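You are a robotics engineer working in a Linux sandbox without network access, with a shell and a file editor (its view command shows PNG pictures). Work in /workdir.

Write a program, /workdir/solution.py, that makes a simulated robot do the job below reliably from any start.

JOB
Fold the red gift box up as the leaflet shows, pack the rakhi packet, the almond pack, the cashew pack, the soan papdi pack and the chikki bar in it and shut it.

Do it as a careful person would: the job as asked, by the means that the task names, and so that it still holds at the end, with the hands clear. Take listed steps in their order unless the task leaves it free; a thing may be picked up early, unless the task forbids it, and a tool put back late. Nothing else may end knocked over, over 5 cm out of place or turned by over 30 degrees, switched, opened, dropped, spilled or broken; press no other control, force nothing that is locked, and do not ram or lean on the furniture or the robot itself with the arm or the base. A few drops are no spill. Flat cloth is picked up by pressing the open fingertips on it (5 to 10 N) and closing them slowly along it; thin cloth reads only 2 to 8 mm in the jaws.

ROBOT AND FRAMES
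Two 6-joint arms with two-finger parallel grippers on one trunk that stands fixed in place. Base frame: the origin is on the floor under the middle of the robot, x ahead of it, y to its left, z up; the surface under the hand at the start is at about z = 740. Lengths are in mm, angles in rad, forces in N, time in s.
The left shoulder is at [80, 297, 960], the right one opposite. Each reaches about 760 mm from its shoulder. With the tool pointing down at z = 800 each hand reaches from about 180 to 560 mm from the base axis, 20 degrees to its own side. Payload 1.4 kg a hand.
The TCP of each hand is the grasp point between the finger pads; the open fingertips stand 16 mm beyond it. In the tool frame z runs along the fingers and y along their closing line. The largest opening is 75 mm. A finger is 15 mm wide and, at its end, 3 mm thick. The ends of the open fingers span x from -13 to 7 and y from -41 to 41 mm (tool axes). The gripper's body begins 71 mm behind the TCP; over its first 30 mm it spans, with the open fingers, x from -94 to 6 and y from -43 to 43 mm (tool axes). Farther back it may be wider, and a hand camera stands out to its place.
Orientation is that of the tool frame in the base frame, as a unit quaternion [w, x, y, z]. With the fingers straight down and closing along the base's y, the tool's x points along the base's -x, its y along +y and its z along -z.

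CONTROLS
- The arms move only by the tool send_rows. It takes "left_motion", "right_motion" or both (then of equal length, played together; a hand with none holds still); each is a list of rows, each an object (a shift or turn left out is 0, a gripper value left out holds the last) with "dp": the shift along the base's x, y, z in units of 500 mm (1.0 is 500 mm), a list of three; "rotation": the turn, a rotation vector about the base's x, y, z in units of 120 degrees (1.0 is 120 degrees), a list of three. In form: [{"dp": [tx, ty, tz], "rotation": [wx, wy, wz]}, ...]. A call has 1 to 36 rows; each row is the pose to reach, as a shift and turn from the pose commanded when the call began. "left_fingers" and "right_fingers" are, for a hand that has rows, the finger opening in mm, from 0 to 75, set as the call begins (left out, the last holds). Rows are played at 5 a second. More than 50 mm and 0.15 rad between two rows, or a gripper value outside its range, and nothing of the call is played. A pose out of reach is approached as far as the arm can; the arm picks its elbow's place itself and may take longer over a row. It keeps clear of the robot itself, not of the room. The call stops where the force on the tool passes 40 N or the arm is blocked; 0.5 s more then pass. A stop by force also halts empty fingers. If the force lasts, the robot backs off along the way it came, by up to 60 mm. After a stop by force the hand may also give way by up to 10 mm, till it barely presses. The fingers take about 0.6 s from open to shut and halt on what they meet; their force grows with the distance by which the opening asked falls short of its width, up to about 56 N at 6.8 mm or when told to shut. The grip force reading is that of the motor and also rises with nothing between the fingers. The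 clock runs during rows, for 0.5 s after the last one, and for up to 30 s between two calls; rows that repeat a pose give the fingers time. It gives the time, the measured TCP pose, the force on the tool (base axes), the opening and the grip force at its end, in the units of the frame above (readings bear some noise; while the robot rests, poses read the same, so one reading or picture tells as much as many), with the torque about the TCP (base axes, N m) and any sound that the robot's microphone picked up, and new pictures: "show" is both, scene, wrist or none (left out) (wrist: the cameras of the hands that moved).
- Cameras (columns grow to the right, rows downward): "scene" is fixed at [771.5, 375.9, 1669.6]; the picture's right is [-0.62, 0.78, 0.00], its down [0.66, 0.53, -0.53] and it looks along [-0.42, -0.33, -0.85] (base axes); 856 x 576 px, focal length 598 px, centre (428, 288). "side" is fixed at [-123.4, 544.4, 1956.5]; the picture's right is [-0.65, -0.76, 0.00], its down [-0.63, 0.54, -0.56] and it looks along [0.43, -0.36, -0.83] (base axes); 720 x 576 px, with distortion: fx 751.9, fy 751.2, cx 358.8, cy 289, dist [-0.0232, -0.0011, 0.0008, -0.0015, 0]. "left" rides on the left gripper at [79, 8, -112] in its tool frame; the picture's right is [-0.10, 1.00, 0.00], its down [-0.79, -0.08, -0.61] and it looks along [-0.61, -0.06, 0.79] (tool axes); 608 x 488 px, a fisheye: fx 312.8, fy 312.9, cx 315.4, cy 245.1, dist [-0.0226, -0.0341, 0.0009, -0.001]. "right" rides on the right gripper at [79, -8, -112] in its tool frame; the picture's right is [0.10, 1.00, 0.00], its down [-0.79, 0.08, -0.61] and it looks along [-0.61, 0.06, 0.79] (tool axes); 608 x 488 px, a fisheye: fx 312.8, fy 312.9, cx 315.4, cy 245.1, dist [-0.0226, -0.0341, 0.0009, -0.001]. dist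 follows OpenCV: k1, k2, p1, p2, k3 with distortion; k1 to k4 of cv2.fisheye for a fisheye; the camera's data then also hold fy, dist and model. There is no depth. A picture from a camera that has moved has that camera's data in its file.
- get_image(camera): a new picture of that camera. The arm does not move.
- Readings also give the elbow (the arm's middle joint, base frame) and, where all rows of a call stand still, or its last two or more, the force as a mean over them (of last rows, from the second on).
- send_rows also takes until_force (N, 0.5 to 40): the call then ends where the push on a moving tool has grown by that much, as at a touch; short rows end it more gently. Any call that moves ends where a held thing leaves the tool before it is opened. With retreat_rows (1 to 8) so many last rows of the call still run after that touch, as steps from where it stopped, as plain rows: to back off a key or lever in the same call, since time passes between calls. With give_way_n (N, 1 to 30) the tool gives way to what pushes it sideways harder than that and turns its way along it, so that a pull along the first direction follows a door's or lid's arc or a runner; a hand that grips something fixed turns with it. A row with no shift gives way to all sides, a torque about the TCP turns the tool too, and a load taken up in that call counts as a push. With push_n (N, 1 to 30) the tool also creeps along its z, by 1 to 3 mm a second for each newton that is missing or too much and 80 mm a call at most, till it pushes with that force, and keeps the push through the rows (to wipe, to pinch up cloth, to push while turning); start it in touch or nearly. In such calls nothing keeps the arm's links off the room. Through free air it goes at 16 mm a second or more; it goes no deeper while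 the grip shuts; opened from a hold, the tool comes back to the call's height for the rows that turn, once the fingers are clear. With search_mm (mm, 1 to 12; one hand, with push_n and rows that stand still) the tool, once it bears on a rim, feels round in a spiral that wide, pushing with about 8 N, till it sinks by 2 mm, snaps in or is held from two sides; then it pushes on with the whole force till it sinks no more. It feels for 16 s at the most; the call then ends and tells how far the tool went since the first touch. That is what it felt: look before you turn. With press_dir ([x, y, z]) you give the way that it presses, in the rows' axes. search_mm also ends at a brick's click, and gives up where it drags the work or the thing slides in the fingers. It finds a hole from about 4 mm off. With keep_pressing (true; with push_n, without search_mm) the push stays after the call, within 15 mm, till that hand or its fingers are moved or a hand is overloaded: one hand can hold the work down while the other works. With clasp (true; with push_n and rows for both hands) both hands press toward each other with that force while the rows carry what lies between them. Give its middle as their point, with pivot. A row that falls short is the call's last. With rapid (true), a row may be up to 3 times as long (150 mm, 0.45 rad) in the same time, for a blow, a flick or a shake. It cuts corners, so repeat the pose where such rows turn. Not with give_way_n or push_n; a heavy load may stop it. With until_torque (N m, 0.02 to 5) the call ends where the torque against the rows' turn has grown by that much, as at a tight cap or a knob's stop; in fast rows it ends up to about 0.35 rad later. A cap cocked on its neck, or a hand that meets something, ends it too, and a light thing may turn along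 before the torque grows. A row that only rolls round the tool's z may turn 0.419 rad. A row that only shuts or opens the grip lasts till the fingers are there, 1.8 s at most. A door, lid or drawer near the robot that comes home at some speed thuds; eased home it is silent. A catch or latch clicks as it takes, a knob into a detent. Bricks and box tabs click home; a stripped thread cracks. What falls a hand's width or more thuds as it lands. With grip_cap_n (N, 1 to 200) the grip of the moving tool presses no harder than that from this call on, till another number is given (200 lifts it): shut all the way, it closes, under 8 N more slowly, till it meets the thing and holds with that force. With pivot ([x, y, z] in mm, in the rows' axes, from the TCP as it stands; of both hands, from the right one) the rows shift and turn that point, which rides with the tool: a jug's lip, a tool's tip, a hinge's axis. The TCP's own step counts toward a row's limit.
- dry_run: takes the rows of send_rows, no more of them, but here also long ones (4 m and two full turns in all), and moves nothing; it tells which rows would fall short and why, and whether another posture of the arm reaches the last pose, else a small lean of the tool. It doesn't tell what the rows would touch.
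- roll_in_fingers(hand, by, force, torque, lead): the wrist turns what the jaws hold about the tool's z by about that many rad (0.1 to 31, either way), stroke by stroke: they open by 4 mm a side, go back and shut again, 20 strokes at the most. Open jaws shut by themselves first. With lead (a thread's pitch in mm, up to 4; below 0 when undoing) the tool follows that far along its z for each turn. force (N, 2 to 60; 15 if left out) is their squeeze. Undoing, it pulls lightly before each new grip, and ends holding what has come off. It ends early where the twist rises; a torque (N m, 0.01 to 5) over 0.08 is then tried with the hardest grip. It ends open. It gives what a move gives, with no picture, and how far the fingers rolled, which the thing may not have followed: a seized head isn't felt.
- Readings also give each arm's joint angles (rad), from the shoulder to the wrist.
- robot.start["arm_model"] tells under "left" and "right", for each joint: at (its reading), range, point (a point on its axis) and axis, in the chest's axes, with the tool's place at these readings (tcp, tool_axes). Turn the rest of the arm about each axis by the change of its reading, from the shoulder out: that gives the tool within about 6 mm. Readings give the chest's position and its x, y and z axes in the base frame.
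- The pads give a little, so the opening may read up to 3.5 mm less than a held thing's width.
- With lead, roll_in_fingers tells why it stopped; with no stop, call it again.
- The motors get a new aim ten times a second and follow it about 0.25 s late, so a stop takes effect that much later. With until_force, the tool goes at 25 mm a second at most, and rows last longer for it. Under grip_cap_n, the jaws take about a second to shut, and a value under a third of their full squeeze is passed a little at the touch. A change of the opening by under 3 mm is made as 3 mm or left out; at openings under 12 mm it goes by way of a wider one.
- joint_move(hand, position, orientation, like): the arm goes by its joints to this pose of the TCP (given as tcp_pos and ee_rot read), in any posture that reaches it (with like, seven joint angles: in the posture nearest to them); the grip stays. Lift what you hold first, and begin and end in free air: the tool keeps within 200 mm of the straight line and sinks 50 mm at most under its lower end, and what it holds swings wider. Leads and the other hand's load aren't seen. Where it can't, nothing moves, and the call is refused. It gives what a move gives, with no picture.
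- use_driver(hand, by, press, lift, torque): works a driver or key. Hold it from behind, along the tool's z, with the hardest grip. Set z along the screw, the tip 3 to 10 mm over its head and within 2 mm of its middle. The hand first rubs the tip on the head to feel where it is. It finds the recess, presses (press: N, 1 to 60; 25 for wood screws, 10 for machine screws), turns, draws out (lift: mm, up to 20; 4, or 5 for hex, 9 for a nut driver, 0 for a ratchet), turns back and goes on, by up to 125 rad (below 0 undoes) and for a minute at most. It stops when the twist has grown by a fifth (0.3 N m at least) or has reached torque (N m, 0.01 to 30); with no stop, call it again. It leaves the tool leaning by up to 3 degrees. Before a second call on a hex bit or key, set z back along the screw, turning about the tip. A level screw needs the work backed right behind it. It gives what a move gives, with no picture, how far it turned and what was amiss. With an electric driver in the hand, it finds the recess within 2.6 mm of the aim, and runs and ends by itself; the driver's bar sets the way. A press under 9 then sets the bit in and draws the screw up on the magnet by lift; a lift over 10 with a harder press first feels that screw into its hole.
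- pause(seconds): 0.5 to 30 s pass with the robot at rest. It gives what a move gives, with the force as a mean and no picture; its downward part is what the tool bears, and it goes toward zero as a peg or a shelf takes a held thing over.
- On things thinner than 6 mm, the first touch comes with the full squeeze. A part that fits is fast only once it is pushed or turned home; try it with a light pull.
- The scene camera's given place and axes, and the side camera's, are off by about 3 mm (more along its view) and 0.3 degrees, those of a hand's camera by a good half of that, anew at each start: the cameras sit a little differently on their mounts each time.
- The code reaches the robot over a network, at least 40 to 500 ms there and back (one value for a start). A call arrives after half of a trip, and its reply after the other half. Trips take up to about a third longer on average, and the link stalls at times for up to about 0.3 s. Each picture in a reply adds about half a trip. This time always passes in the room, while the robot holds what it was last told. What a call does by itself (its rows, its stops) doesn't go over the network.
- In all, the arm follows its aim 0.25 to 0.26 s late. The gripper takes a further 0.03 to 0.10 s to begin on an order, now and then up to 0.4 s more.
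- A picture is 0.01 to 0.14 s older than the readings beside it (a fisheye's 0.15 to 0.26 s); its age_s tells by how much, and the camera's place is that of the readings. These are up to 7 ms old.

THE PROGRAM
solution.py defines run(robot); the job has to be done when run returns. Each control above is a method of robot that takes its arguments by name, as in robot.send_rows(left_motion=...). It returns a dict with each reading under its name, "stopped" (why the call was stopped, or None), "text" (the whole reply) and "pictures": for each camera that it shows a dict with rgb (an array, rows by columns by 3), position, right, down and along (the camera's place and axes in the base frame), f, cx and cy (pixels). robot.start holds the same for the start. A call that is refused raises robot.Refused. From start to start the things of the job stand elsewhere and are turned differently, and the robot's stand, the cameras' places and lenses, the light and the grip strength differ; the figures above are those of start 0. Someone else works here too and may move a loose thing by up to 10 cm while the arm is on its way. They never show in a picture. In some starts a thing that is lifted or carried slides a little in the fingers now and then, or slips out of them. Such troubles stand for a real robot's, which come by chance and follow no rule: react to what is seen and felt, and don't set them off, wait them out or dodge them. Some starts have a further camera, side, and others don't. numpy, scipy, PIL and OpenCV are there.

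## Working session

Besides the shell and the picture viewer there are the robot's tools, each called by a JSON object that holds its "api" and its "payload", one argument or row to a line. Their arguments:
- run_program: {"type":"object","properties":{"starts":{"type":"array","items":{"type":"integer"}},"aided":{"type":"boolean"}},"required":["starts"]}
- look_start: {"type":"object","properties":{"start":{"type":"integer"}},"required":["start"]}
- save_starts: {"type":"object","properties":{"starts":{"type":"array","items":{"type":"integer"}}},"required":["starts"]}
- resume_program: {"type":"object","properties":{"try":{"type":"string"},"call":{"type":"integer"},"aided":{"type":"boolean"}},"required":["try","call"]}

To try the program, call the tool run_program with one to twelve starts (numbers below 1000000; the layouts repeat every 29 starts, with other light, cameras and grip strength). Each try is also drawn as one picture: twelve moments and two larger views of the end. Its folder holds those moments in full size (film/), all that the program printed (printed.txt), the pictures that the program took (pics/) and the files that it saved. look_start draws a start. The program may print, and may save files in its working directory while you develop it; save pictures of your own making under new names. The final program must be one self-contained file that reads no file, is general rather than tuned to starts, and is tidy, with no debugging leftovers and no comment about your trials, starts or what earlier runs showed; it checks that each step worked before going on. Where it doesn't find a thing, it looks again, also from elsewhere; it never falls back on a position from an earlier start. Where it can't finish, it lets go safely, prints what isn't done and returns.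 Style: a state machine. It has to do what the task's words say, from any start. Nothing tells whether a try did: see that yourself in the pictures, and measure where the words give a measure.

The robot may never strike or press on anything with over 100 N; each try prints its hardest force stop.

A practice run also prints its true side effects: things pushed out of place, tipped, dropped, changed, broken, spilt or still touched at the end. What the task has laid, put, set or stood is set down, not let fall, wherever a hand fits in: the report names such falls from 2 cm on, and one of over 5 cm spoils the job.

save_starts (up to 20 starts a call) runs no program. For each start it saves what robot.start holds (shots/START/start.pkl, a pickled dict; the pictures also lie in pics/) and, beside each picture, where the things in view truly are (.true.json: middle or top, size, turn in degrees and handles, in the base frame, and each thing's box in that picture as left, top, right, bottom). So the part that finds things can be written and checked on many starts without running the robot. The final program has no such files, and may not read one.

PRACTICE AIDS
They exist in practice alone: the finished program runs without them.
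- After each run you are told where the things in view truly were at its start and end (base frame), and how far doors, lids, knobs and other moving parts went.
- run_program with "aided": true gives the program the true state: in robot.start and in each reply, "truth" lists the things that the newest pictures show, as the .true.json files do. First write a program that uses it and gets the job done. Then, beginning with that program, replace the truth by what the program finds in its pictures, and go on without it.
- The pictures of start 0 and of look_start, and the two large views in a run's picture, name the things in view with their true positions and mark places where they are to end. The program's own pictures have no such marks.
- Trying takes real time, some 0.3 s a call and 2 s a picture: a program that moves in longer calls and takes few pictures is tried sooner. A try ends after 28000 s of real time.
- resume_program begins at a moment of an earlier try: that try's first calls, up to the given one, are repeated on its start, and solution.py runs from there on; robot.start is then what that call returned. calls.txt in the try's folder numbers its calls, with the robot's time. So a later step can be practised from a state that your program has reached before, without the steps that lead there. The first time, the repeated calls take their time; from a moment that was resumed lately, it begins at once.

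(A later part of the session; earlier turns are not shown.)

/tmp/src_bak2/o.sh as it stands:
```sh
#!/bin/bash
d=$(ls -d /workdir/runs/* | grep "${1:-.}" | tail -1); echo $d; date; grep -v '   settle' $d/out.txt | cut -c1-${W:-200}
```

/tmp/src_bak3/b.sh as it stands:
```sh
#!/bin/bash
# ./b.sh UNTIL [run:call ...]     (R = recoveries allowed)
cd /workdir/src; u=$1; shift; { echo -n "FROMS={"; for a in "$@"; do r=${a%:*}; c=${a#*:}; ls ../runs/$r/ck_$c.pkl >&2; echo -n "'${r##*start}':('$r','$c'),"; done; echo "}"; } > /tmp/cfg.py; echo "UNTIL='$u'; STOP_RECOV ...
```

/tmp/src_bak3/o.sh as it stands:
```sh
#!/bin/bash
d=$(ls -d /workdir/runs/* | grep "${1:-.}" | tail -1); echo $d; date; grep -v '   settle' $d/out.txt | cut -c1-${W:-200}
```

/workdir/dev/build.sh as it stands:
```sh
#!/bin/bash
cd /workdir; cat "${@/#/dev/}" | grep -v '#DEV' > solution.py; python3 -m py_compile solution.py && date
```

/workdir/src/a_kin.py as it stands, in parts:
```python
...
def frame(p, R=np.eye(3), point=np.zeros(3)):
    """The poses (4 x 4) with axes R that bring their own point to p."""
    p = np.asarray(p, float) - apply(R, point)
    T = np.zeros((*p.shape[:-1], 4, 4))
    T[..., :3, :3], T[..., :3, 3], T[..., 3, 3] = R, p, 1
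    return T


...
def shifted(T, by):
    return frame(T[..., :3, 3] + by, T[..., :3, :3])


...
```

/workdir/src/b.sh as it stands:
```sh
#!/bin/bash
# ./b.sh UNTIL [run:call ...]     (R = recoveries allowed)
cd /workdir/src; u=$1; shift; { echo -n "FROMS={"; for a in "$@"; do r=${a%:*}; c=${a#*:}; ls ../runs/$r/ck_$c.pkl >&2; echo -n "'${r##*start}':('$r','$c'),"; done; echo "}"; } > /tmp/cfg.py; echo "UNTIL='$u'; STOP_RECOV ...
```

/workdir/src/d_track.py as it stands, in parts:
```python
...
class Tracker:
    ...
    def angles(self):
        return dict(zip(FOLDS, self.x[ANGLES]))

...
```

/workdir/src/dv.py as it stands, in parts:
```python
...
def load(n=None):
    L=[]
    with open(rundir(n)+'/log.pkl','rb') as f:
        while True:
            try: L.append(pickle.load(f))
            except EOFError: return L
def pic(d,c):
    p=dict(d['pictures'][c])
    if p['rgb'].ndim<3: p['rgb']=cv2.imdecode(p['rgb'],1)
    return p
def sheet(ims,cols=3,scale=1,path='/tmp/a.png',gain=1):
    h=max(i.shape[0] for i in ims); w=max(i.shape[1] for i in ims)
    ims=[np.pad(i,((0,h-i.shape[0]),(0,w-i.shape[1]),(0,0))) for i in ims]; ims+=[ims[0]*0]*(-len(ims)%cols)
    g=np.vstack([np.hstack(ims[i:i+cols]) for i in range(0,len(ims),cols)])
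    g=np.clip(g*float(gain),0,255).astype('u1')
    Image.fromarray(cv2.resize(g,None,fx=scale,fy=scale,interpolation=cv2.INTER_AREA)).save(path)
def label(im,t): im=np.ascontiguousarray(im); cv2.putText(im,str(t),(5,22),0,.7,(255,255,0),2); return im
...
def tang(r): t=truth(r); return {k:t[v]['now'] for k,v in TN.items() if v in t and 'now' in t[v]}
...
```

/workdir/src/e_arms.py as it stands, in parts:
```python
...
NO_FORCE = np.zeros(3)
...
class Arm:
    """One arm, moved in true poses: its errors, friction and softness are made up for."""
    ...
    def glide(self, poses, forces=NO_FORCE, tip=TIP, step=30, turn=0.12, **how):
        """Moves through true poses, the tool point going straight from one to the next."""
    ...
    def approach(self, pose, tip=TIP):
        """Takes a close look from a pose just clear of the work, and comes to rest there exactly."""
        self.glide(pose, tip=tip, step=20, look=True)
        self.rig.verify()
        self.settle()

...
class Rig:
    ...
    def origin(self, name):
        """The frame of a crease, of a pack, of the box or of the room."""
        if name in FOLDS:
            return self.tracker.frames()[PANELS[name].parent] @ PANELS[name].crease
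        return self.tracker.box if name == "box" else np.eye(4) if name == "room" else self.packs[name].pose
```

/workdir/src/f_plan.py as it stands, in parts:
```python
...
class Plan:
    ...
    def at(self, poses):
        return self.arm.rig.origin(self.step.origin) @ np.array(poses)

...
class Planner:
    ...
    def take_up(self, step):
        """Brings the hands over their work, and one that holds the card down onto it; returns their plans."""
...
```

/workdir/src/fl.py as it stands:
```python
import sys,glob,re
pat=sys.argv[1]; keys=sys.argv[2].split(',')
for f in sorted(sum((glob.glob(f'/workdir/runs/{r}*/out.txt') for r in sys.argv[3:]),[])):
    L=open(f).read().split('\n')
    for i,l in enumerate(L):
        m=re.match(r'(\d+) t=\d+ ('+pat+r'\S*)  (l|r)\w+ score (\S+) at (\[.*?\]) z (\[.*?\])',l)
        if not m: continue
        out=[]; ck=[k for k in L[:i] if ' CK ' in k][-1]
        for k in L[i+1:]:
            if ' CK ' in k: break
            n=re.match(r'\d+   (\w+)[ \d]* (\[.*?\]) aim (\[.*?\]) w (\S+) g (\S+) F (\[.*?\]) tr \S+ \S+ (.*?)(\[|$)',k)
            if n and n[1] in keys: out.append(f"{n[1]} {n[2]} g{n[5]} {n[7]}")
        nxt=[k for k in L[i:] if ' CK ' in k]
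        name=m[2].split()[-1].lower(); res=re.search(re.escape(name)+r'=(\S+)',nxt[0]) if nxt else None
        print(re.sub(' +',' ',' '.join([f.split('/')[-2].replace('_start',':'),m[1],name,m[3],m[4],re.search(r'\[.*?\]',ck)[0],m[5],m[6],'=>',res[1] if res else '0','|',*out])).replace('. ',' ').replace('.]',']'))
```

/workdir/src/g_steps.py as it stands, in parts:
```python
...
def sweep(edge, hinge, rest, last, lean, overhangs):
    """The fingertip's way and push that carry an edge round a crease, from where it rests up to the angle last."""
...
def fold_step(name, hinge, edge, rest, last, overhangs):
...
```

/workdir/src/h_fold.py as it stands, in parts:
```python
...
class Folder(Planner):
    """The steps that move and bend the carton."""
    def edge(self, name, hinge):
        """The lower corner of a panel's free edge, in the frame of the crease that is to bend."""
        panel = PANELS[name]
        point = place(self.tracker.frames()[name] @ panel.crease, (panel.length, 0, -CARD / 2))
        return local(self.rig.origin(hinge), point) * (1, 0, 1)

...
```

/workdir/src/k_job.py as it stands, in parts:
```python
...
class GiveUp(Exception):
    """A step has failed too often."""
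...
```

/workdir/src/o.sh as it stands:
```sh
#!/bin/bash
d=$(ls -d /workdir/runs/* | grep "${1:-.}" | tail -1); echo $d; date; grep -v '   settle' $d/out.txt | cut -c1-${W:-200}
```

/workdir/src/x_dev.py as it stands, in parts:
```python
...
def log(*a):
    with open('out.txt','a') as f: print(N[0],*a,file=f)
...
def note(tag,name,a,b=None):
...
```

```bash
cd /workdir/src; cat build.sh; ls ../runs/054_start33/ck_* | tr '\n' ' '; cat > /tmp/x.py <<'EOF'
_glide=Arm.glide
def fold_exp(self,name,hinge,last):
    overhangs = self.overhangs(name)
    plan, holder = self.take_up(fold_step(name, hinge, self.edge(name, hinge), self.tracker.angles[hinge], last, overhangs))
    arm = plan.arm
    def poses(points): return plan.at(frame(points + Y * plan.along, plan.R, plan.tip))
    arm.approach(plan.at(shifted(plan.poses[1], Z * 14)), plan.tip)
    points, forces = sweep(self.edge(name, hinge), hinge, self.tracker.angles[hinge], last, plan.lean, overhangs)
    log(points[:8].tolist(), forces[:8].tolist())
    forces = forces @ self.rig.origin(hinge)[:3, :3].T
    arm.glide(poses(points[0] + [(9, 0, 4), (5, 0, 0)]), NO_FORCE, plan.tip, step=6, rest=0, look=True); note("pre", hinge, arm, plan.tip)
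    for i in range(8):
        arm.glide(poses(points[i]), forces[i], plan.tip, rest=0, look=True); note("sweep", hinge, arm, plan.tip)
    raise GiveUp("exp")
Folder.fold=fold_exp
EOF
X=/tmp/x.py R=0 ./b.sh END 054_start33:76
```

```text
#!/bin/bash
# dev build: ./build.sh x1.py
cd /workdir/src; cat [a-k]_*.py x_dev.py "$@" | grep -v '^from [a-z]_[a-z]* import' > /workdir/solution.py; python3 -m py_compile /workdir/solution.py && date
../runs/054_start33/ck_102.pkl ../runs/054_start33/ck_117.pkl ../runs/054_start33/ck_130.pkl ../runs/054_start33/ck_144.pkl ../runs/054_start33/ck_153.pkl ../runs/054_start33/ck_162.pkl ../runs/054_start33/ck_20.pkl ../runs/054_start33/ck_29.pkl ../runs/054_start33/ck_38.pkl ../runs/054_start33/ck_50.pkl ../runs/054_start33/ck_62.pkl ../runs/054_start33/ck_76.pkl ../runs/054_start33/ck_8.pkl ../runs/054_start33/ck_89.pkl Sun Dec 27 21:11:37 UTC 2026../runs/054_start33/ck_76.pkl
```

{"api": "resume_program", "payload": {
  "try": "054_start33",
  "call": 76,
  "aided": true
}}

```text
start 33: the program ran to its end; ended at 211 s after 19 calls; force stops 0; side effects: none; picture: runs/055_start33/film.png
truly, at the start (base frame, mm): red gift box middle [511.0, 121.0, 741.0], turned -166.0 degrees; rakhi packet middle [768.0, 241.0, 748.0], turned -104.0 degrees; red gift box inside top [512.0, 120.0, 743.0], turned -166.0 degrees; almond pack middle [418.0, 408.0, 750.0], turned -21.0 degrees; cashew pack middle [494.0, 289.0, 753.0], turned -11.0 degrees; soan papdi pack middle [623.0, 465.0, 750.0], turned -134.0 degrees; chikki bar middle [558.0, -393.0, 748.0], turned -139.0 degrees; red gift box right back ear middle [414.0, -18.0, 741.0], turned to 0.0 degrees (shut 90.0, open 0.0); red gift box right side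 middle [387.0, 91.0, 741.0], turned to -0.0 degrees (shut 90.0, open 0.0); red gift box right lid wing middle [451.0, -125.0, 741.0], turned to 0.0 degrees (shut 90.0, open 0.0); red gift box right front ear middle [360.0, 200.0, 742.0], turned to -0.0 degrees (shut 90.0, open 0.0); red gift box back wall middle [538.0, 12.0, 741.0], turned to 0.0 degrees (shut 90.0, open 0.0); red gift box lid middle [564.0, -93.0, 741.0], turned to 0.0 degrees (shut 90.0, open 0.0); red gift box front wall middle [484.0, 231.0, 741.0], turned to -0.0 degrees (shut 90.0, open 0.0); red gift box lid flap middle [589.0, -194.0, 741.0], turned to 0.0 degrees (shut 90.0, open 0.0); red gift box wall top middle [477.0, 260.0, 741.0], turned to 0.0 degrees (shut 90.0, open 0.0)
truly, at the end (base frame, mm): red gift box middle [416.0, 35.0, 741.0], turned -173.0 degrees; rakhi packet middle [768.0, 241.0, 748.0], turned -104.0 degrees; red gift box inside top [416.0, 33.0, 743.0], turned -173.0 degrees; almond pack middle [418.0, 408.0, 750.0], turned -21.0 degrees; cashew pack middle [474.0, 488.0, 750.0], turned 0.0 degrees; soan papdi pack middle [623.0, 465.0, 750.0], turned -134.0 degrees; chikki bar middle [558.0, -393.0, 748.0], turned -139.0 degrees; red gift box right lid wing middle [325.0, -202.0, 742.0], turned to 0.3 degrees (shut 90.0, open 0.0); red gift box inner wall middle [395.0, 206.0, 746.0], turned to 7.5 degrees (shut 90.0, open 0.0); red gift box lid flap middle [454.0, -288.0, 742.0], turned to 0.4 degrees (shut 90.0, open 0.0); red gift box wall top middle [399.0, 177.0, 742.0], turned to 1.9 degrees (shut 90.0, open 0.0); red gift box lid middle [442.0, -185.0, 742.0], turned to -0.0 degrees (shut 90.0, open 0.0); red gift box right front ear middle [275.0, 131.0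, 741.0], turned to 0.0 degrees (shut 90.0, open 0.0); red gift box front wall middle [402.0, 147.0, 742.0], turned to 0.1 degrees (shut 90.0, open 0.0); red gift box right back ear middle [302.0, -92.0, 741.0], turned to 0.2 degrees (shut 90.0, open 0.0); red gift box left front ear middle [521.0, 156.0, 767.0], turned to -31.2 degrees (shut 90.0, open 0.0)
truly, parts that move: red gift box right back ear turns from 90 (shut) to 0 (open) degrees: 0 at the start, 0 to 0.2 on the way, 0.2 at the end; red gift box right side turns from 90 (shut) to 0 (open) degrees: -0 at the start, -1.7 to 14.6 on the way, -0.8 at the end; red gift box right lid wing turns from 90 (shut) to 0 (open) degrees: 0 at the start, 0 to 0.4 on the way, 0.3 at the end; red gift box right front ear turns from 90 (shut) to 0 (open) degrees: -0 at the start, -0 to -0 on the way, 0 at the end; red gift box back wall turns from 90 (shut) to 0 (open) degrees: 0 at the start, 0 to 0.2 on the way, 0 at the end; red gift box lid turns from 90 (shut) to 0 (open) degrees: 0 at the start, -0.1 to 0 on the way, -0 at the end; red gift box front wall turns from 90 (shut) to 0 (open) degrees: -0 at the start, -0.3 to 0.2 on the way, 0.1 at the end; red gift box lid flap turns from 90 (shut) to 0 (open) degrees: 0 at the start, 0 to 0.4 on the way, 0.4 at the end
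Giving up: exp
Not done: folding the sides up, folding the ears in, folding the front wall, locking the front wall, folding the wings and the flap, folding the back wall, shutting the lid, packing the rakhi packet, packing the almond pack, packing the cashew pack, packing the soan papdi pack, packing the chikki bar
```

```bash
cd /workdir/src && W=190 ./o.sh start33 | grep -v ' see ' | tail -16; cat sh.py
```

```text
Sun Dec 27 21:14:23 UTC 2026
76 CK SIDES [411.  35.] -176 top=2 inner=6 side-=85 fore-=-28 aft-=-31
76 t=171 FOLD THE SIDE+  right score 0.97 at [131.  61.  11.] z [0.19, 0.52, -0.84] x [0.2, -0.9, -0.5] | left score 1.09 at [-36. -64.  20.] z [-0.22, -0.45, -0.87] x [0.4, 0.8, -0.5] gap 4
79   press left 24 [-0.8  1.9 26. ]
80 [[49.07490837150296, -0.0, -15.960728683577182], [48.94692633781086, 0.0, -10.934299226748662], [48.37781087341489, 0.0, -5.944000526688173], [47.3726879872484, 0.0, -1.0298704778576635],
81   pre [ 58.6  58.4 -16.4] aim [ 56.3  56.9 -15. ] w 75.0 g 0.1 F [ 1. -0.  2.] tr 4 0.01  [411.0, 38.0, 741.0] -175.0 
82   sweep [ 50.4  57.  -16.1] aim [ 51.1  58.  -16.2] w 75.0 g 0.3 F [8. 1. 1.] tr 38 0.13 side+=-2 [411.0, 38.0, 741.0] -175.0 
83   sweep [ 50.4  57.2 -11.5] aim [ 49.   58.  -10.9] w 75.0 g 0.5 F [ 4. -0. -3.] tr 45 0.16 side+=3 [412.0, 38.0, 741.0] -175.0 
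84   sweep [49.7 57.8 -7.9] aim [48.4 58.  -5.9] w 75.0 g 0.1 F [ 4. -0. -3.] tr 47 0.15 side+=7 [412.0, 38.0, 741.0] -175.0 
85   sweep [48.5 59.5 -4.3] aim [47.4 58.  -1. ] w 75.0 g 0.5 F [ 4.  1. -4.] tr 47 0.16 side+=10 [413.0, 37.0, 741.0] -175.0 
86   sweep [46.5 61.7 -1.1] aim [46.  58.   3.8] w 75.0 g 0.1 F [ 4.  0. -4.] tr 48 0.15 side+=13 [414.0, 36.0, 741.0] -174.0 
87   sweep [45.4 64.   1.1] aim [44.1 58.   8.4] w 75.0 g 0.8 F [ 4. -0. -5.] tr 50 0.15 side+=15 [414.0, 35.0, 741.0] -174.0 
88   sweep [45.  66.1  4.9] aim [41.9 58.  12.9] w 75.0 g 0.1 F [ 4.  0. -5.] tr 51 0.16 side+=14 [415.0, 35.0, 741.0] -173.0 
89   sweep [45.9 67.5  8.9] aim [39.2 58.  17.1] w 75.0 g 0.1 F [ 4. -1. -4.] tr 50 0.17 side+=14 [416.0, 35.0, 741.0] -173.0 
89 GIVE UP exp
95 END SIDES t 210.8 {'find the box': 1, 'look': 1, 'move the cashew pack aside': 1, 'slide the carton within reach': 2, 'pry up the inner': 1, 'pry up the side-': 1, 'fold the side-': 1, 'r
import sys,glob; from dv import *
d=sorted(glob.glob('/workdir/runs/*'))[-1] if len(sys.argv)<2 or sys.argv[1]=='-' else rundir(sys.argv[1]); pat=sys.argv[2] if sys.argv[2:] else 'n*.jpg'
fs=sorted(glob.glob(d+'/'+pat)); ims=[label(cv2.imread(f)[...,::-1],f.split('/')[-1][1:-4]) for f in fs]
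sheet(ims,int(sys.argv[3]) if sys.argv[3:] else 3,float(sys.argv[4]) if sys.argv[4:] else .6)
```

```bash
cd /workdir/src && cat > /tmp/v.py <<'EOF'
from dv import *
L=load('55_33'); ims=[label(pic(d,'right')['rgb'],d['n']) for d in L if 'right' in d['pictures'] and d['n'] in(81,83,87,89)]
sheet(ims,2,.9,gain=1.3)
for d in L:
    if 81<=d['n']<=89: print(d['n'],np.round(d['right_joint angles'],2),d['right_elbow'],d['right_tcp_pos'],d['left_contact_force'],d['left_tcp_pos'],tang(d))
EOF
./pp /tmp/v.py | cut -c1-260
```

```text
81 [ 0.8  0.4  0.   2.4 -0.2  1.3 -0.9] [150.1, -201.9, 1198.9] [289.8, -33.9, 752.8] [-2.6, 3.5, 25.9] [435.9, 105.5, 754.5] {'front': 0.1, 'top': 1.9, 'inner': 7.5, 'back': 0.1, 'side+': 0.2, 'aft+': 0.2, 'wing+': 0.3, 'side-': 85.4, 'fore-': -31.2}
82 [ 0.8  0.5  0.   2.4 -0.3  1.3 -0.9] [153.9, -202.0, 1197.1] [299.5, -32.1, 753.9] [-1.9, 2.2, 26.0] [436.0, 105.4, 754.4] {'front': 0.1, 'top': 1.9, 'inner': 7.5, 'back': 0.1, 'side+': -1.7, 'aft+': 0.2, 'wing+': 0.3, 'side-': 85.4, 'fore-': -31.2}
83 [ 0.8  0.4  0.   2.4 -0.2  1.3 -0.9] [152.0, -205.1, 1199.1] [299.9, -32.5, 758.1] [-1.2, 1.3, 26.8] [436.0, 105.4, 754.4] {'front': 0.1, 'top': 1.9, 'inner': 7.5, 'back': 0.0, 'side+': 2.7, 'aft+': 0.2, 'wing+': 0.3, 'side-': 85.4, 'fore-': -31.2}
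84 [ 0.8  0.4  0.   2.4 -0.2  1.3 -0.9] [150.0, -208.0, 1200.9] [300.6, -33.0, 761.8] [-2.1, 1.1, 25.8] [436.1, 105.3, 754.4] {'front': 0.1, 'top': 1.9, 'inner': 7.5, 'back': 0.0, 'side+': 6.8, 'aft+': 0.2, 'wing+': 0.3, 'side-': 85.4, 'fore-': -31.2}
85 [ 0.8  0.4  0.   2.4 -0.2  1.3 -0.9] [148.1, -211.1, 1201.9] [302.0, -34.5, 765.4] [-1.9, 0.2, 25.0] [436.3, 105.1, 754.4] {'front': 0.1, 'top': 1.9, 'inner': 7.5, 'back': 0.0, 'side+': 10.4, 'aft+': 0.2, 'wing+': 0.3, 'side-': 85.4, 'fore-': -31.2}
86 [ 0.8  0.4  0.   2.4 -0.2  1.3 -0.9] [145.9, -213.9, 1203.9] [304.1, -36.6, 768.7] [-1.5, 1.0, 25.8] [436.5, 104.7, 754.5] {'front': 0.1, 'top': 1.9, 'inner': 7.5, 'back': 0.0, 'side+': 13.4, 'aft+': 0.2, 'wing+': 0.3, 'side-': 85.4, 'fore-': -31.2}
87 [ 0.8  0.4  0.   2.4 -0.1  1.3 -0.9] [144.8, -216.0, 1204.0] [305.4, -38.8, 770.9] [-1.9, 1.3, 25.0] [436.8, 104.4, 754.5] {'front': 0.1, 'top': 1.9, 'inner': 7.5, 'back': -0.0, 'side+': 14.6, 'aft+': 0.2, 'wing+': 0.3, 'side-': 85.4, 'fore-': -31.2}
88 [ 0.8  0.4  0.   2.4 -0.1  1.3 -0.9] [142.9, -218.0, 1205.9] [306.1, -40.4, 774.6] [-1.7, -0.1, 25.6] [437.1, 104.1, 754.3] {'front': 0.1, 'top': 1.9, 'inner': 7.5, 'back': -0.0, 'side+': 14.5, 'aft+': 0.2, 'wing+': 0.3, 'side-': 85.4, 'fore-': -31.2}
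89 [ 0.8  0.4  0.   2.4 -0.1  1.3 -0.9] [142.0, -219.9, 1206.9] [305.8, -41.7, 778.2] [-1.1, -0.2, 25.2] [437.3, 104.0, 754.3] {'front': 0.1, 'top': 1.9, 'inner': 7.5, 'back': -0.0, 'side+': 13.7, 'aft+': 0.2, 'wing+': 0.3, 'side-': 85.4, 'fore-': -31.2}
```

View /tmp/a.png

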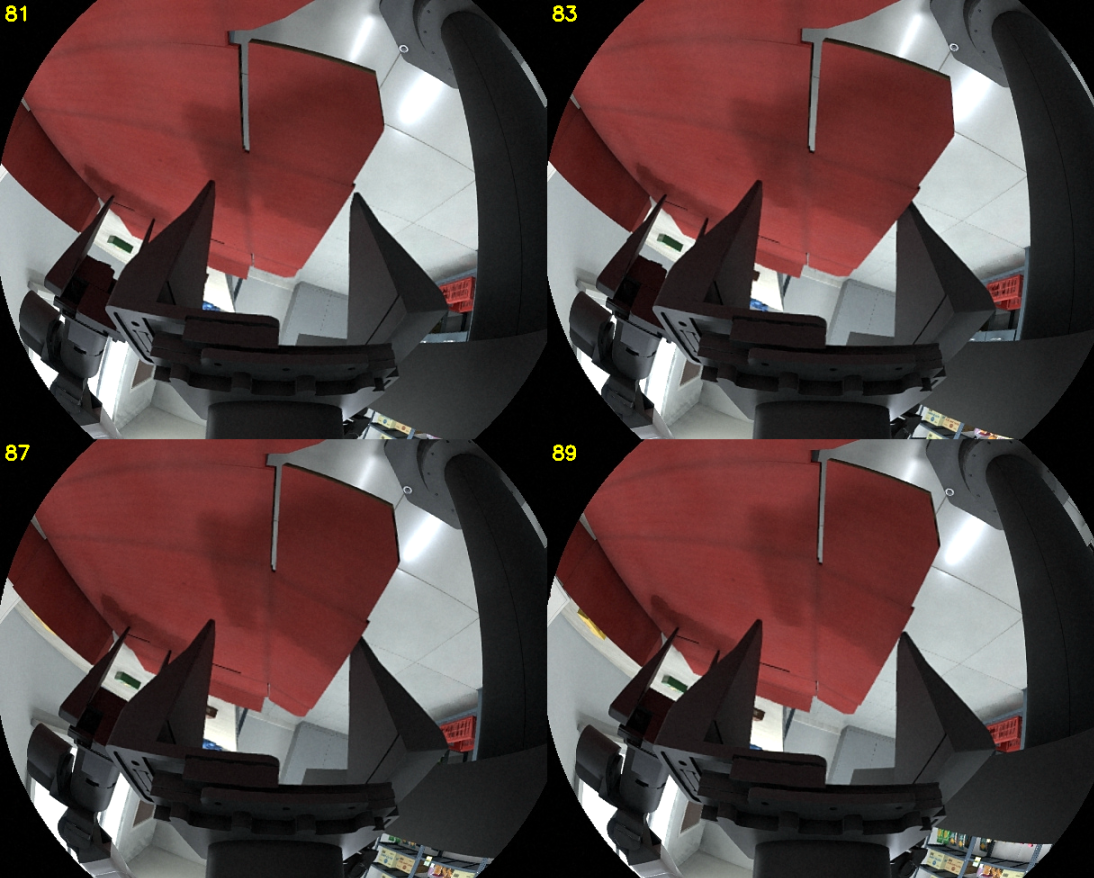

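```bash
cd /workdir/runs; python3 ../src/fl.py "PRY UP THE (?:SIDE|WING|FLAP)" seat,nip,lean 054 | sed -E 's/\| seat (\[[^]]*\]).*nip (\[[^]]*\]) (g[0-9.]*)/| \2 \3/; s/lean \[[^]]*\] //g; s/(side|wing)[+-]=//g; s/flap=//g' | cut -c1-170
```

```text
054:30 56 side- l -0.13 [407 28] [-125 -58 18] [-0.04, 0.0, -1.0] => 7 | [ 50.7 60.5 -13.7] g13.6 g11.3 11 g10.0 24 g0.1 8 
054:30 83 side+ l 0.84 [406 30] [125 -57 18] [0.04, 0.0, -1.0] => 13 | [ 60 -60.3 -8.3] g14.1 g11.5 11 g13.9 24 g8.3 35 
054:30 354 wing- r 0.22 [405 8] [-117 258 18] [-0.05, -0.0, -1.0] => 9 | [ 44.6 -22.6 -13.3] g12.9 g11.0 13 g9.5 24 g0.1 10 
054:30 398 wing+ r 1.49 [411 1] [117 257 18] [0.05, -0.01, -1.0] => 11 | [54.9 20.6 -8.8] g12.8 g10.6 11 g14.1 22 g9.5 34 
054:31 86 side- l -0.10 [403 29] [-125 -58 18] [-0.04, 0.0, -1.0] => 8 | [ 49.9 60.6 -13.6] g10.7 g7.7 12 g10.6 24 g0.1 8 
054:33 50 side- l -0.25 [415 32] [-125 -58 18] [-0.04, -0.0, -1.0] => 7 | [ 51.3 60.9 -11.3] g13.9 g11.2 12 g9.0 24 g0.0 8 
054:34 45 side- l -0.20 [409 28] [-125 -58 18] [-0.04, -0.0, -1.0] => 5 | [48.5 60.2 -7.9] g14.3 2 g10.9 15 g0.0 7 
054:34 58 side- l -0.07 [409 29] [-125 -58 18] [-0.04, -0.0, -1.0] => 9 | [ 49.2 60.6 -11.5] g12.0 7 g8.9 19 g10.3 31 g0.6 31 
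054:34 84 side+ l 0.64 [406 28] [125 -57 18] [0.04, 0.0, -1.0] => 11 | [ 56.5 -59.9 -4.4] g15.0 g12.0 12 g14.4 25 g0.0 12 
054:34 220 wing- r 0.91 [403 29] [-117 258 18] [-0.05, -0.0, -1.0] => 9 | [ 44.8 -20.4 -10.2] g8.6 g15.3 12 g12.4 23 g0.1 10 
054:34 262 wing+ r 1.49 [410 22] [117 258 17] [0.05, -0.0, -1.0] => 13 | [56.1 24.8 -9 ] g8.7 g14.1 12 g10.9 23 g6.6 32 
054:34 290 flap r 1.44 [409 21] [ 49 323 17] [0.0, 0.05, -1.0] => 13 | [ 45 -50.4 -7 ] g14.1 g11.3 12 g14.6 24 g9.0 36 
054:36 68 side- l -1.15 [417 24] [-125 -56 18] [-0.04, -0.21, -0.98] => 8 | [ 53 64.5 -11.8] g10.2 g8.5 10 g8.2 20 
054:36 98 side+ r 0.24 [418 25] [125 55 18] [0.04, 0.21, -0.98] => 13 | [ 60.1 64.6 -10.6] g14.8 g12.3 12 g10.2 24 g7.2 33 
054:36 232 wing- r 0.89 [417 25] [-117 258 17] [-0.05, 0.0, -1.0] => 0 | [-37.6 67.2 68.1] g0.0 
054:36 246 wing- r 1.06 [419 23] [-117 258 17] [-0.05, 0.0, -1.0] => 2 | [ 45.3 -20.3 -13.1] g7.4 g7.9 9 g0.1 
054:36 260 wing- r 1.06 [420 23] [-117 258 17] [-0.05, 0.0, -1.0] => 0 | [ 45.3 -21.5 -13.5] g12.8 g11.8 10 
054:36 272 wing- r 1.05 [420 22] [-117 258 18] [-0.05, -0.0, -1.0] => 0 | [ 48.3 -20.9 -12.9] g3.8 g0.1 
054:36 284 wing- r 1.06 [420 20] [-117 258 17] [-0.05, 0.0, -1.0] => 8 | [ 45.8 -20.1 -13.1] g10.1 g7.6 10 g14.3 21 g0.1 7 
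054:38 61 side- l -0.38 [410 28] [-125 -58 18] [-0.04, -0.0, -1.0] => 5 | [ 51.5 61.6 -10.2] g13.7 g11.4 12 g0.1 6 
054:38 72 side- l -0.95 [413 30] [-125 -56 18] [-0.04, -0.21, -0.98] => 8 | [ 49.9 62.8 -12.1] g11.3 6 g9.0 18 
054:40 75 side- l -1.11 [410 30] [-125 -56 18] [-0.05, -0.21, -0.98] => 7 | [49.3 63.2 -8.6] g8.2 g14.2 12 g8.6 24 
054:40 233 wing- r 0.97 [388 3] [-117 214 18] [-0.05, -0.0, -1.0] => 0 | [-61.5 264.2 56.6] g0.0 
054:40 245 wing- r 1.09 [391 0] [-117 214 18] [-0.05, -0.0, -1.0] => 11 | [ 42.3 24.9 -12.2] g14.3 2 g11.1 14 g10.4 26 g0.0 11 
054:40 275 wing- r 1.04 [386 3] [-117 258 18] [-0.05, -0.0, -1.0] => 8 | [ 13.9 -14.8 -8.6] g0.1 2 
054:40 302 wing- r 1.06 [380 12] [-117 258 18] [-0.05, -0.0, -1.0] => 7 | [ 9.4 -15.2 -8.9] g4.4 
054:40 314 wing- r 1.10 [373 21] [-117 258 19] [-0.05, -0.0, -1.0] => 6 | [ 9 -16 -8.4] g1.3 
054:40 339 wing- r 1.01 [394 -1] [-117 258 18] [-0.05, -0.0, -1.0] => 5 | [ 9 -14.5 -8.7] g0.0 2 
054:49 107 side+ r -0.89 [406 -28] [125 -56 18] [-0.04, 0.21, -0.98] => 4 | [ 51.1 -65.5 -12.6] g11.5 g8.9 12 g0.0 5 
054:49 118 side+ r -0.77 [407 -28] [125 -56 18] [-0.04, 0.21, -0.98] => 6 | [ 50.2 -66 -12.4] g9.4 5 g10.1 17 
054:49 131 side+ r -0.75 [405 -28] [125 -56 18] [-0.04, 0.21, -0.98] => 11 | [ 50.6 -65.5 -12.5] g11.1 8 g9.3 20 g7.5 30 
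```

```bash
cd /workdir/src && cat > /tmp/v.py <<'EOF'
from dv import *
L=load('54_40')
for i,d in enumerate(L):
    if d.get('stopped') and d['n']>150:
        print(d['n'],d['text'][:700].replace('\n',' | '))
        for e in L[i-2:i+7]: print(e['n'],e['right_tcp_pos'],e['right_contact_force'],e['left_tcp_pos'],e['left_gripper_width'],e['kw'])
EOF
./pp /tmp/v.py | cut -c1-760; grep -v settle ../runs/054_start40/out.txt | awk '$1>=214 && $1<=275' | grep -v scan | cut -c1-150 | head -60
```

```text
224 time_s: 485.6 | left_tcp_pos: [388.5, 89.1, 759.9] | left_ee_rot: [-0.003, 0.015, 0.999, 0.052] | left_contact_force: [-0.3, -0.7, 0.3] | left_mean force: [2.59, -1.48, 2.12] | left_ft_torque: [-0.01, 0.03, 0.01] | left_gripper_width: 10.7 | left_finger_force: 3.2 | left_joint angles: [0.552, 0.89, 0.0, 1.45, 0.86, 1.656, 0.524] | left_elbow: [251.9, 182.0, 1126.0] | right_tcp_pos: [357.9, -47.5, 768.5] | right_ee_rot: [0.248, -0.46, 0.841, 0.139] | right_contact_force: [-0.5, -0.6, 0.9] | right_mean force: [-1.53, -0.14, 22.94] | right_ft_torque: [0.06, -0.04, 0.01] | right_gripper_width: 49.8 | right_finger_force: 0.1 | right_joint angles: [0.654, 0.49, 0.0, 2.22, -0.117, 1.379, -0.293] | right_elbow: [174.9, -212.0, 1193.0]
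222 [351.4, -52.2, 761.9] [-1.8, -0.1, 21.6] [388.9, 84.4, 774.4] 16.5 {'left_fingers': 0.0, 'grip_cap_n': 35}
223 [351.4, -52.5, 762.0] [-1.3, -1.7, 23.7] [390.3, 87.2, 776.9] 14.6 {'left_fingers': 0.0, 'grip_cap_n': 35}
224 [357.9, -47.5, 768.5] [-0.5, -0.6, 0.9] [388.5, 89.1, 759.9] 10.7 {'left_fingers': 0.0, 'grip_cap_n': 8}
225 [357.6, -47.8, 768.3] [-0.4, 0.1, 2.1] [388.3, 89.4, 759.4] 9.8 {'left_fingers': 0.0, 'grip_cap_n': 8}
226 [357.6, -47.8, 768.3] [0.0, 0.3, 1.3] [388.4, 89.9, 758.9] 9.8 {}
227 [357.5, -47.8, 768.2] [-0.3, -1.2, 2.8] [387.4, 89.3, 760.7] 9.8 {}
228 [357.5, -47.8, 768.2] [-0.7, -0.9, 2.1] [387.4, 88.3, 771.4] 65.9 {'left_fingers': 66.0, 'grip_cap_n': 200}
229 [357.5, -47.8, 768.2] [-1.2, -0.6, 2.1] [386.1, 92.0, 842.3] 65.9 {}
230 [427.6, 9.4, 881.6] [-0.8, 0.0, -1.2] [388.5, 95.7, 843.8] 65.9 {}
214   sweep [  7.8  -1.2 101.4] aim [ 9.9 -0.  97.9] w 51.8 g 0.0 F [2. 2. 0.] tr 9 0.02 front=77 top=6 inner=15 side+=89 fore+=89 fore-=88 [384.0, 3.
215   sweep [-37.6  -0.8  86.3] aim [-36.3  -0.   80.5] w 51.8 g 0.1 F [4. 3. 4.] tr 10 0.01 front=90 top=24 inner=26 side+=89 fore+=90 fore-=91 [384.
216   sweep [-48.3  -2.4  48.6] aim [-44.7  -0.   44.5] w 52.2 g 0.9 F [-1.  1.  4.] tr 19 0.06 front=90 top=70 inner=27 side+=89 fore+=90 fore-=94 [3
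217   down [-44.2  -0.6  37.6] aim [-44.  -0.  36.] w 45.3 g 0.1 F [3. 3. 5.] tr 10 0.03 front=90 top=85 inner=27 side+=89 fore+=90 fore-=94 [384.0, 3
218   down [-35.2  -0.6  32.4] aim [-34.  -0.  28.] w 35.5 g 0.7 F [3. 3. 6.] tr 13 0.02 front=89 top=97 inner=27 side+=90 fore+=90 fore-=91 [384.0, 3
219   down [-35.4  -1.4  26.6] aim [-34.  -0.  16.] w 36.2 g 1.3 F [2. 0. 7.] tr 18 0.02 front=90 top=97 inner=35 side+=90 fore+=90 fore-=90 [384.0, 3
220   down [-34.4  -1.8  14.2] aim [-34.  -0.   5.] w 33.4 g 2.1 F [0. 1. 7.] tr 20 0.02 front=90 top=98 inner=48 side+=90 fore+=90 fore-=90 [384.0, 3
221   down [-13.2  -2.4  12.9] aim [-8. -0.  6.] w 17.9 g 24.8 F [ 1. -1.  5.] tr 5 0.02 front=90 top=78 inner=89 side+=90 fore+=90 fore-=90 [384.0, 3
222   down [-17.1  -1.8  12.7] aim [-16.9  -0.    8. ] w 16.5 g 26.3 F [7. 4. 8.] tr 18 0.05 front=90 top=72 inner=98 side+=90 fore+=92 fore-=92 [384.
223   down [-11.   -2.3  12.3] aim [-15.5  -0.    8. ] w 14.6 g 36.1 F [8. 2. 7.] tr 22 0.04 front=90 top=76 inner=104 side+=90 fore+=90 fore-=90 [385
224 HEARD heard: click, click
224 HEARD stopped in row 6 (left hand): the held thing left the tool; the commanded pose is now the measured one
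224 STOP stopped in row 6 (left hand): the held thing left the tool; the commanded pose is now the measured one []
224   trail [[3.67, 0.01]]
225   down [-8.4 -2.1 -0.7] aim [-8. -0.  8.] w 9.8 g 4.6 F [1. 1. 7.] tr 19 0.03 front=90 top=83 inner=97 side+=90 fore+=90 fore-=90 [385.0, 2.0, 741
226   down [-7.9 -2.3 -1.2] aim [-8. -0.  6.] w 9.8 g 4.5 F [ 0.  0. 15.] tr 36 0.05 front=90 top=83 inner=97 side+=90 fore+=90 fore-=90 [385.0, 2.0, 
227   down [-8.5 -1.1  0.6] aim [-8. -0.  8.] w 9.8 g 3.5 F [-0. -0. -2.] tr 7 0.00 front=90 top=83 inner=97 side+=90 fore+=90 fore-=90 [385.0, 2.0, 7
228   down [-35.7  -1.3  12.1] aim [-34.  -0.  14.] w 65.9 g 0.0 F [-1. -1. -2.] tr 5 0.01 front=90 top=83 inner=96 side+=90 fore+=90 fore-=90 [385.0,
231 see left 51/52  [0.7 0.6] -0.4 top=90/83 inner=90/96
232 see scene 119/122  [2.4 0.9] -0.1 top=90/83 inner=90/96
233 see side 134/134  [2.6 0.7] -0.1 top=90/83 inner=90/96
233 CK FRONT [388.   3.] -178 front=88 top=90 inner=90 side+=89 fore+=90 aft+=88 side-=89 fore-=90 aft-=82
233 t=497 PRY UP THE WING-  right score 0.97 at [-117.  214.   18.] z [-0.05, -0.0, -1.0] x [0.0, -1.0, -0.0] 
234 resync left [ 1.6  3.8 -1.9]
235 see right 24/25  [2.6 0.7] -0.1 top=90/83 inner=90/96
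235 STOP None ['right hand out of reach, approached as far as the arm can: row 3 (row 3: the arm would meet the other arm; short by 29.0 mm and 0.0 ra
235   trail [[245.93, 1.02]]
236 see right 29/29  [2.6 0.7] -0.1 top=90/83 inner=90/96
239   land [ 11.3 205.   68.6] aim [51.  22.  -1.4] w 63.7 g 0.1 F [ 0. -0.  1.] tr 246 1.01  [385.0, 2.0, 742.0] -178.0 
241 STOP None ['right hand out of reach, approached as far as the arm can: row 8 (row 8: the arm would meet the other arm; short by 26.0 mm and 0.122 
241   trail [[159.62, 0.95]]
241   seat [-58.8 257.6  56.3] aim [  4.3 209.9  68.2] w 50.6 g 0.0 F [  6. -12.  -1.] tr 160 0.95  [385.0, 2.0, 742.0] -178.0 
242 STOP None ['right hand out of reach, approached as far as the arm can: row 1 (row 1: the arm would meet the other arm; short by 7.0 mm and 0.105 r
242   trail [[130.53, 0.46]]
243   nip [-61.5 264.2  56.6] aim [-60.1 261.5  56.3] w 42.4 g 0.0 F [  5. -11.  -1.] tr 132 0.46  [385.0, 2.0, 742.0] -178.0 
244 STOP None ['right hand out of reach, approached as far as the arm can: row 3 (row 3: the arm would meet the other arm; short by 8.0 mm and 0.035 r
244   trail [[27.84, 0.09]]
245 see right 101/118  [ 6.3 -2.8] 0.1 top=90/83 inner=90/96
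245 STOP None ['right hand out of reach, approached as far as the arm can: row 15 (row 15: joint 4 at its end (1 is at the shoulder); short by 6.0 mm 
245   trail [[106.44, 0.28]]
245 CK FLAPS [391.   0.] -178 front=88 top=90 inner=90 side+=89 fore+=90 aft+=86 side-=89 fore-=90 aft-=80
245 t=520 PRY UP THE WING-  right score 1.09 at [-117.  214.   18.] z [-0.05, -0.0, -1.0] x [0.0, -1.0, -0.0] 
246 resync right [-26.2  68.7  27.4]
247 see right 130/138  [ 5.6 -1.8] -0.2 top=90/83 inner=90/96
248 see right 101/110  [ 5.4 -1.8] -0.2 top=90/83 inner=90/96
251   land [47.4 23.4 -7.5] aim [51.  22.  -1.4] w 64.3 g 0.0 F [-3.  0. 10.] tr 45 0.05  [385.0, 3.0, 741.0] -178.0 
253   seat [ 42.4  24.9 -12.1] aim [44.6 24.7 -7.1] w 53.1 g 5.2 F [ 5.  1. 24.] tr 93 0.17  [385.0, 2.0, 742.0] -178.0 
255   nip [ 42.3  24.9 -12.2] aim [ 42.1  24.9 -12.1] w 52.6 g 14.3 F [ 2.  1. 27.] tr 98 0.14 wing-=2 [385.0, 2.0, 742.0] -178.0 
256   lean 12 [-11.   27.8  -9.3] aim [-9.1 25.  -9.7] w 52.2 g 11.1 F [ 5. -1. 26.] tr 97 0.21 wing-=14 [385.0, 2.0, 742.0] -178.0 
257   lean 24 [-13.9  28.1  -9.8] aim [-9.1 25.  -9.7] w 50.4 g 10.4 F [ 5. -1. 22.] tr 114 0.31 wing-=26 [385.0, 2.0, 742.0] -178.0 
258   lean 26 [-16.   29.1 -11.4] aim [-9.1 24.9 -9.7] w 40.0 g 0.0 F [ 3. -0. 14.] tr 110 0.32 wing-=11 [383.0, 3.0, 742.0] -178.0 
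260 see right 128/132  [ 5.3 -0.9] -0.6 top=90/83 inner=90/96
260 CK FLAPS [388.   2.] -179 front=88 top=90 inner=90 side+=89 fore+=90 aft+=86 side-=89 fore-=90 aft-=80 wing-=11
260 t=549 FOLD THE WING-  right score 1.66 at [-118.  258.   23.] z [-0.17, -0.01, -0.98] x [-0.0, 1.0, -0.0] | left score -0.29 at [ 37. 118.  20.] z
262 see left 162/174  [ 3.9 -0.3] -0.5 
263   press left 18 [-0.8  1.7 22.1]
264 see right 94/96  [3.7 0. ] -0.5 
267   hook [ -3.3 -15.2  -0.6] aim [ 43.  -22.   -1.3] w 75.0 g 0.1 F [ 1. -1.  1.] tr 25 0.10 wing-=8 [383.0, 3.0, 741.0] -178.0 
268   sweep [-56.9 -12.7  35.3] aim [  0.5 -21.9  32.5] w 75.0 g 0.1 F [ 1.  1. -0.] tr 26 0.03 wing-=8 [383.0, 3.0, 741.0] -178.0 
269   sweep [-84.4 -17.   -3.3] aim [-31.9 -21.9   6.1] w 74.9 g 0.1 F [-1. -0.  4.] tr 31 0.03 wing-=8 [383.0, 3.0, 741.0] -178.0 
```

```bash
cd /workdir/runs; python3 ../src/fl.py "FOLD THE (?:WING|FLAP)" hook,sweep 054 044 041 | sed -E 's/(wing)[+-]=//g; s/flap=//g; s/ g[0-9.]+//g' | cut -c1-170;  grep -v settle 054_start34/out.txt | awk '$1>=230 && $1<=262' | grep -v scan | cut -c1-150 | head -60
```

```text
041:41 266 wing- r 1.10 [406 24] [-118 257 24] [-0.18, 0.25, -0.95] => 96 |
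041:41 311 wing+ r 1.72 [402 17] [119 257 23] [0.17, 0.26, -0.95] => 22 |
041:41 325 wing+ r 1.74 [403 14] [115 257 28] [0.17, 0.26, -0.95] => 92 |
041:41 353 flap r 1.97 [407 13] [ -0 323 23] [0.0, 0.17, -0.99] => 78 |
044:29 249 wing- r 1.51 [388 26] [-119 257 23] [-0.18, 0.25, -0.95] => 96 | hook [ 41.1 -22.9 -4.6] 10 sweep [ 12.2 -28.3 30.2] 59 sweep [-41.6 -27.6 0.5] 172 
044:29 277 wing+ r 1.72 [390 24] [118 257 24] [0.17, 0.26, -0.95] => 94 | hook [40.5 27 -4.1] 10 sweep [ 2.7 25.3 31.1] 82 sweep [-35.6 26 1.8] 172 
044:29 303 flap r 1.97 [392 20] [ -0 323 22] [0.0, 0.18, -0.98] => 75 | hook [38.5 0 -3.6] 11 sweep [21.5 5.5 34.5] lid=5 32 sweep [-40.6 4 16.2] 146 
044:37 248 wing- r 1.85 [376 23] [-118 258 23] [-0.17, -0.01, -0.98] => 97 | hook [ 40.2 -24.1 -6.2] 12 sweep [ 3.3 -29.7 30.7] 73 sweep [-43.7 -29.7 -0.8] 172 
044:37 275 wing+ r 1.55 [380 21] [117 257 24] [0.16, 0.26, -0.95] => 94 | hook [39.6 24.6 -3.6] 11 sweep [ 1.1 23.5 33.1] 85 sweep [-37.5 25.5 2.9] 169 
044:37 302 flap r 1.97 [382 17] [ -0 323 23] [-0.0, 0.17, -0.98] => 78 | hook [38.5 -2.4 -5.2] 12 sweep [21.3 0.9 34.4] lid=5 44 sweep [-35 -0.1 14.9] 148 
054:30 368 wing- r 0.60 [403 9] [-117 257 18] [-0.04, 0.26, -0.97] => 23 | hook [ 42.5 -23.1 -3.8] 9 sweep [ 15.2 -35.6 34.7] lid=11 31 sweep [ 8.2 -46 9.5] 27 
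054:30 383 wing- r 1.72 [411 1] [-115 257 29] [-0.15, 0.27, -0.95] => 97 | hook [ 39.2 -19.2 6.3] 21 sweep [ -4.7 -21.4 35.9] 94 sweep [-41 -23.7 1.1] 172 
054:30 424 wing+ r 1.63 [405 1] [118 257 24] [0.15, 0.27, -0.95] => 15 | hook [39.5 25 -2.5] 11 sweep [10.9 26.2 30.3] lid=9 31 sweep [ 3.2 34.3 -4.6] 8 
054:30 454 wing+ r 1.73 [405 0] [117 257 24] [0.15, 0.27, -0.95] => 16 | hook [39 25.2 -3.1] 13 sweep [12.9 25.5 30.4] lid=9 32 sweep [ 3.7 33.9 -5 ] 11 
054:30 484 wing+ r 1.73 [405 -1] [117 257 23] [0.15, 0.27, -0.95] => 17 | hook [38.1 25.4 -3 ] 14 sweep [11.2 25.9 31.2] lid=10 35 sweep [ 4.3 34.3 -4.6] 14 
054:30 499 wing+ r 1.86 [399 4] [116 258 24] [0.17, 0.04, -0.98] => 38 | hook [37.3 24.1 -1.9] 17 sweep [ 8.5 25.4 31.6] lid=8 41 sweep [-9.6 23.1 -4.6] 65 
054:34 234 wing- r 0.99 [403 29] [-118 257 20] [-0.12, 0.25, -0.96] => 45 | hook [ 40.6 -21.3 -5.3] 10 sweep [ 18.4 -32.2 33.1] lid=10 33 sweep [-16.8 -31.6 -3.3] 83 
054:34 249 wing- r 1.63 [409 23] [-106 257 43] [-0.16, 0.26, -0.95] => 98 | hook [ 21.5 -20.4 13.5] 54 sweep [ -7 -20.3 26.8] lid=3 100 sweep [-29.1 -23.8 -1.3] 172 
054:34 276 wing+ r 1.72 [409 22] [117 257 23] [0.18, 0.25, -0.95] => 93 | hook [41.1 25.6 -2.9] 10 sweep [ 0.4 25 33.9] 87 sweep [-37.5 25.8 2.7] 171 
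054:34 304 flap r 1.97 [411 19] [ -0 323 22] [0.01, 0.17, -0.99] => 80 | hook [37.8 -1 -4.7] 12 sweep [13.5 0.4 36 ] lid=3 62 sweep [-39 -0.1 13.2] 156 
054:36 298 wing- r 1.24 [421 19] [-118 259 19] [-0.1, 0.0, -0.99] => 9 | hook [ 41.2 -20.1 -6.7] 7 sweep [ 22 -29.7 25.3] lid=9 24 sweep [ 3.1 -41.6 -1.5] 13 
054:36 324 wing- r 1.54 [411 22] [-119 257 23] [-0.17, 0.26, -0.95] => 9 | hook [ 40.4 -16.6 -6.8] 9 sweep [ 17.2 -27.6 21.5] lid=7 24 sweep [ -6.5 -39.1 -8.6] 5 
054:36 349 wing- r 1.60 [409 27] [-119 257 23] [-0.17, 0.26, -0.95] => 10 | hook [ 41 -16.9 -6.6] 9 sweep [ 16.9 -28.5 21.1] lid=7 25 sweep [ -6.2 -39.3 -8.5] 5 
054:40 260 wing- r 1.66 [388 2] [-118 258 23] [-0.17, -0.01, -0.98] => 7 | hook [ -3.3 -15.2 -0.6] 8 sweep [-56.9 -12.7 35.3] 8 sweep [-84.4 -17 -3.3] 8 
054:40 287 wing- r 1.87 [380 11] [-119 258 24] [-0.17, -0.01, -0.98] => 6 | hook [ -5.7 -15.8 -0.6] 8 sweep [-55.4 -12.7 36.6] 8 sweep [-83.3 -16.1 -3.4] 8 
230   lean 12 [ -7.4 -20.6  -8.5] aim [ -6.5 -20.5  -6.8] w 47.6 g 15.3 F [ 1. -2. 25.] tr 99 0.24 wing-=12 [404.0, 29.0, 742.0] -176.0 
231   lean 24 [ -9.7 -19.9  -8.7] aim [ -6.5 -20.5  -6.8] w 46.8 g 12.4 F [ 3. -2. 24.] tr 115 0.32 wing-=23 [404.0, 29.0, 742.0] -176.0 
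232   lean 26 [ -9.  -20.3  -9.8] aim [ -6.5 -20.5  -6.8] w 42.4 g 0.1 F [ 0. -1. 18.] tr 113 0.34 wing-=10 [404.0, 29.0, 742.0] -176.0 
234 see right 94/94  [-0.7 -0.6] -0.3 
234 CK FLAPS [403.  29.] -176 front=88 top=90 inner=90 side+=88 fore+=90 aft+=86 side-=89 fore-=90 aft-=85 wing-=9
234 t=483 FOLD THE WING-  right score 0.99 at [-118.  257.   20.] z [-0.12, 0.25, -0.96] x [-0.0, 1.0, 0.3] | left score -0.28 at [ 37. 118.  20.] z [
236 see left 172/179  [-0.9 -0.5] -0.2 
237   press left 18 [ 0.3  0.3 19.6]
238 see right 91/95  [-0.8 -0.6] -0.2 
241   hook [ 40.6 -21.3  -5.3] aim [ 43.8 -22.   -1.4] w 74.9 g 0.2 F [9. 0. 0.] tr 38 0.15 wing-=10 [404.0, 29.0, 741.0] -176.0 
242   sweep [ 18.4 -32.2  33.1] aim [  0.8 -22.   32.5] w 74.9 g 0.5 F [ 9. -1. -1.] tr 51 0.20 lid=10 wing-=33 [410.0, 22.0, 741.0] 179.0 
243   sweep [-16.8 -31.6  -3.3] aim [-32.  -22.    6.1] w 74.9 g 0.2 F [ 5. -1.  2.] tr 48 0.17 wing-=83 [410.0, 22.0, 741.0] 179.0 
244   more [-18.1 -33.3  -8.3] aim [-32.  -22.    3.1] w 74.9 g 0.5 F [ 3. -0.  8.] tr 64 0.22 wing-=83 [410.0, 22.0, 741.0] 179.0 
247 see right 92/109  [-2.5  1.5] -0.1 wing-=96/46
248 see scene 100/101  [-0.7  0.9] -0.2 wing-=96/46
249 see side 68/69  [-0.8  0.6] -0.2 wing-=96/46
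249 CK FLAPS [409.  23.] 179 front=89 top=90 inner=90 side+=89 fore+=90 aft+=88 side-=89 fore-=90 aft-=85 wing-=45
249 t=508 FOLD THE WING-  right score 1.63 at [-106.  257.   43.] z [-0.16, 0.26, -0.95] x [0.1, 1.0, 0.3] | left score 0.28 at [  6. 118.  20.] z [0.
251 see left 149/160  [-0.6  0.7] -0.2 
252   press left 18 [-1.9 -0.1 19.5]
253 see right 107/113  [-0.6  0.6] -0.2 
254   hook [ 21.5 -20.4  13.5] aim [ 30.6 -22.   18.6] w 74.9 g 0.0 F [ 3. -0. -0.] tr 17 0.06 wing-=54 [410.0, 22.0, 741.0] 179.0 
255   sweep [ -7.  -20.3  26.8] aim [ -9.1 -22.   31.2] w 74.9 g 0.5 F [ 7.  0. -1.] tr 41 0.17 lid=3 wing-=100 [410.0, 22.0, 741.0] 178.0 
256   sweep [-29.1 -23.8  -1.3] aim [-31.9 -22.    6.1] w 74.9 g 0.1 F [2. 1. 6.] tr 36 0.13 wing-=172 [410.0, 22.0, 741.0] 178.0 
257   more [-29.4 -24.   -2.4] aim [-31.9 -22.    3.1] w 74.9 g 0.1 F [ 3. -0. 13.] tr 54 0.18 wing-=172 [410.0, 22.0, 741.0] 178.0 
260 see right 87/100  [-0.8  0.4] 0.4 wing-=97/94
261 see scene 65/71  [-0.3  0.3] 0.3 wing-=97/94
262 see side 73/75  [-0.3  0.1] 0.2 wing-=98/94
262 CK FLAPS [410.  22.] 178 front=89 top=90 inner=90 side+=89 fore+=90 aft+=88 side-=89 fore-=90 aft-=86 wing-=98
262 t=532 PRY UP THE WING+  right score 1.49 at [117. 258.  17.] z [0.05, -0.0, -1.0] x [0.0, 1.0, -0.0] 
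```

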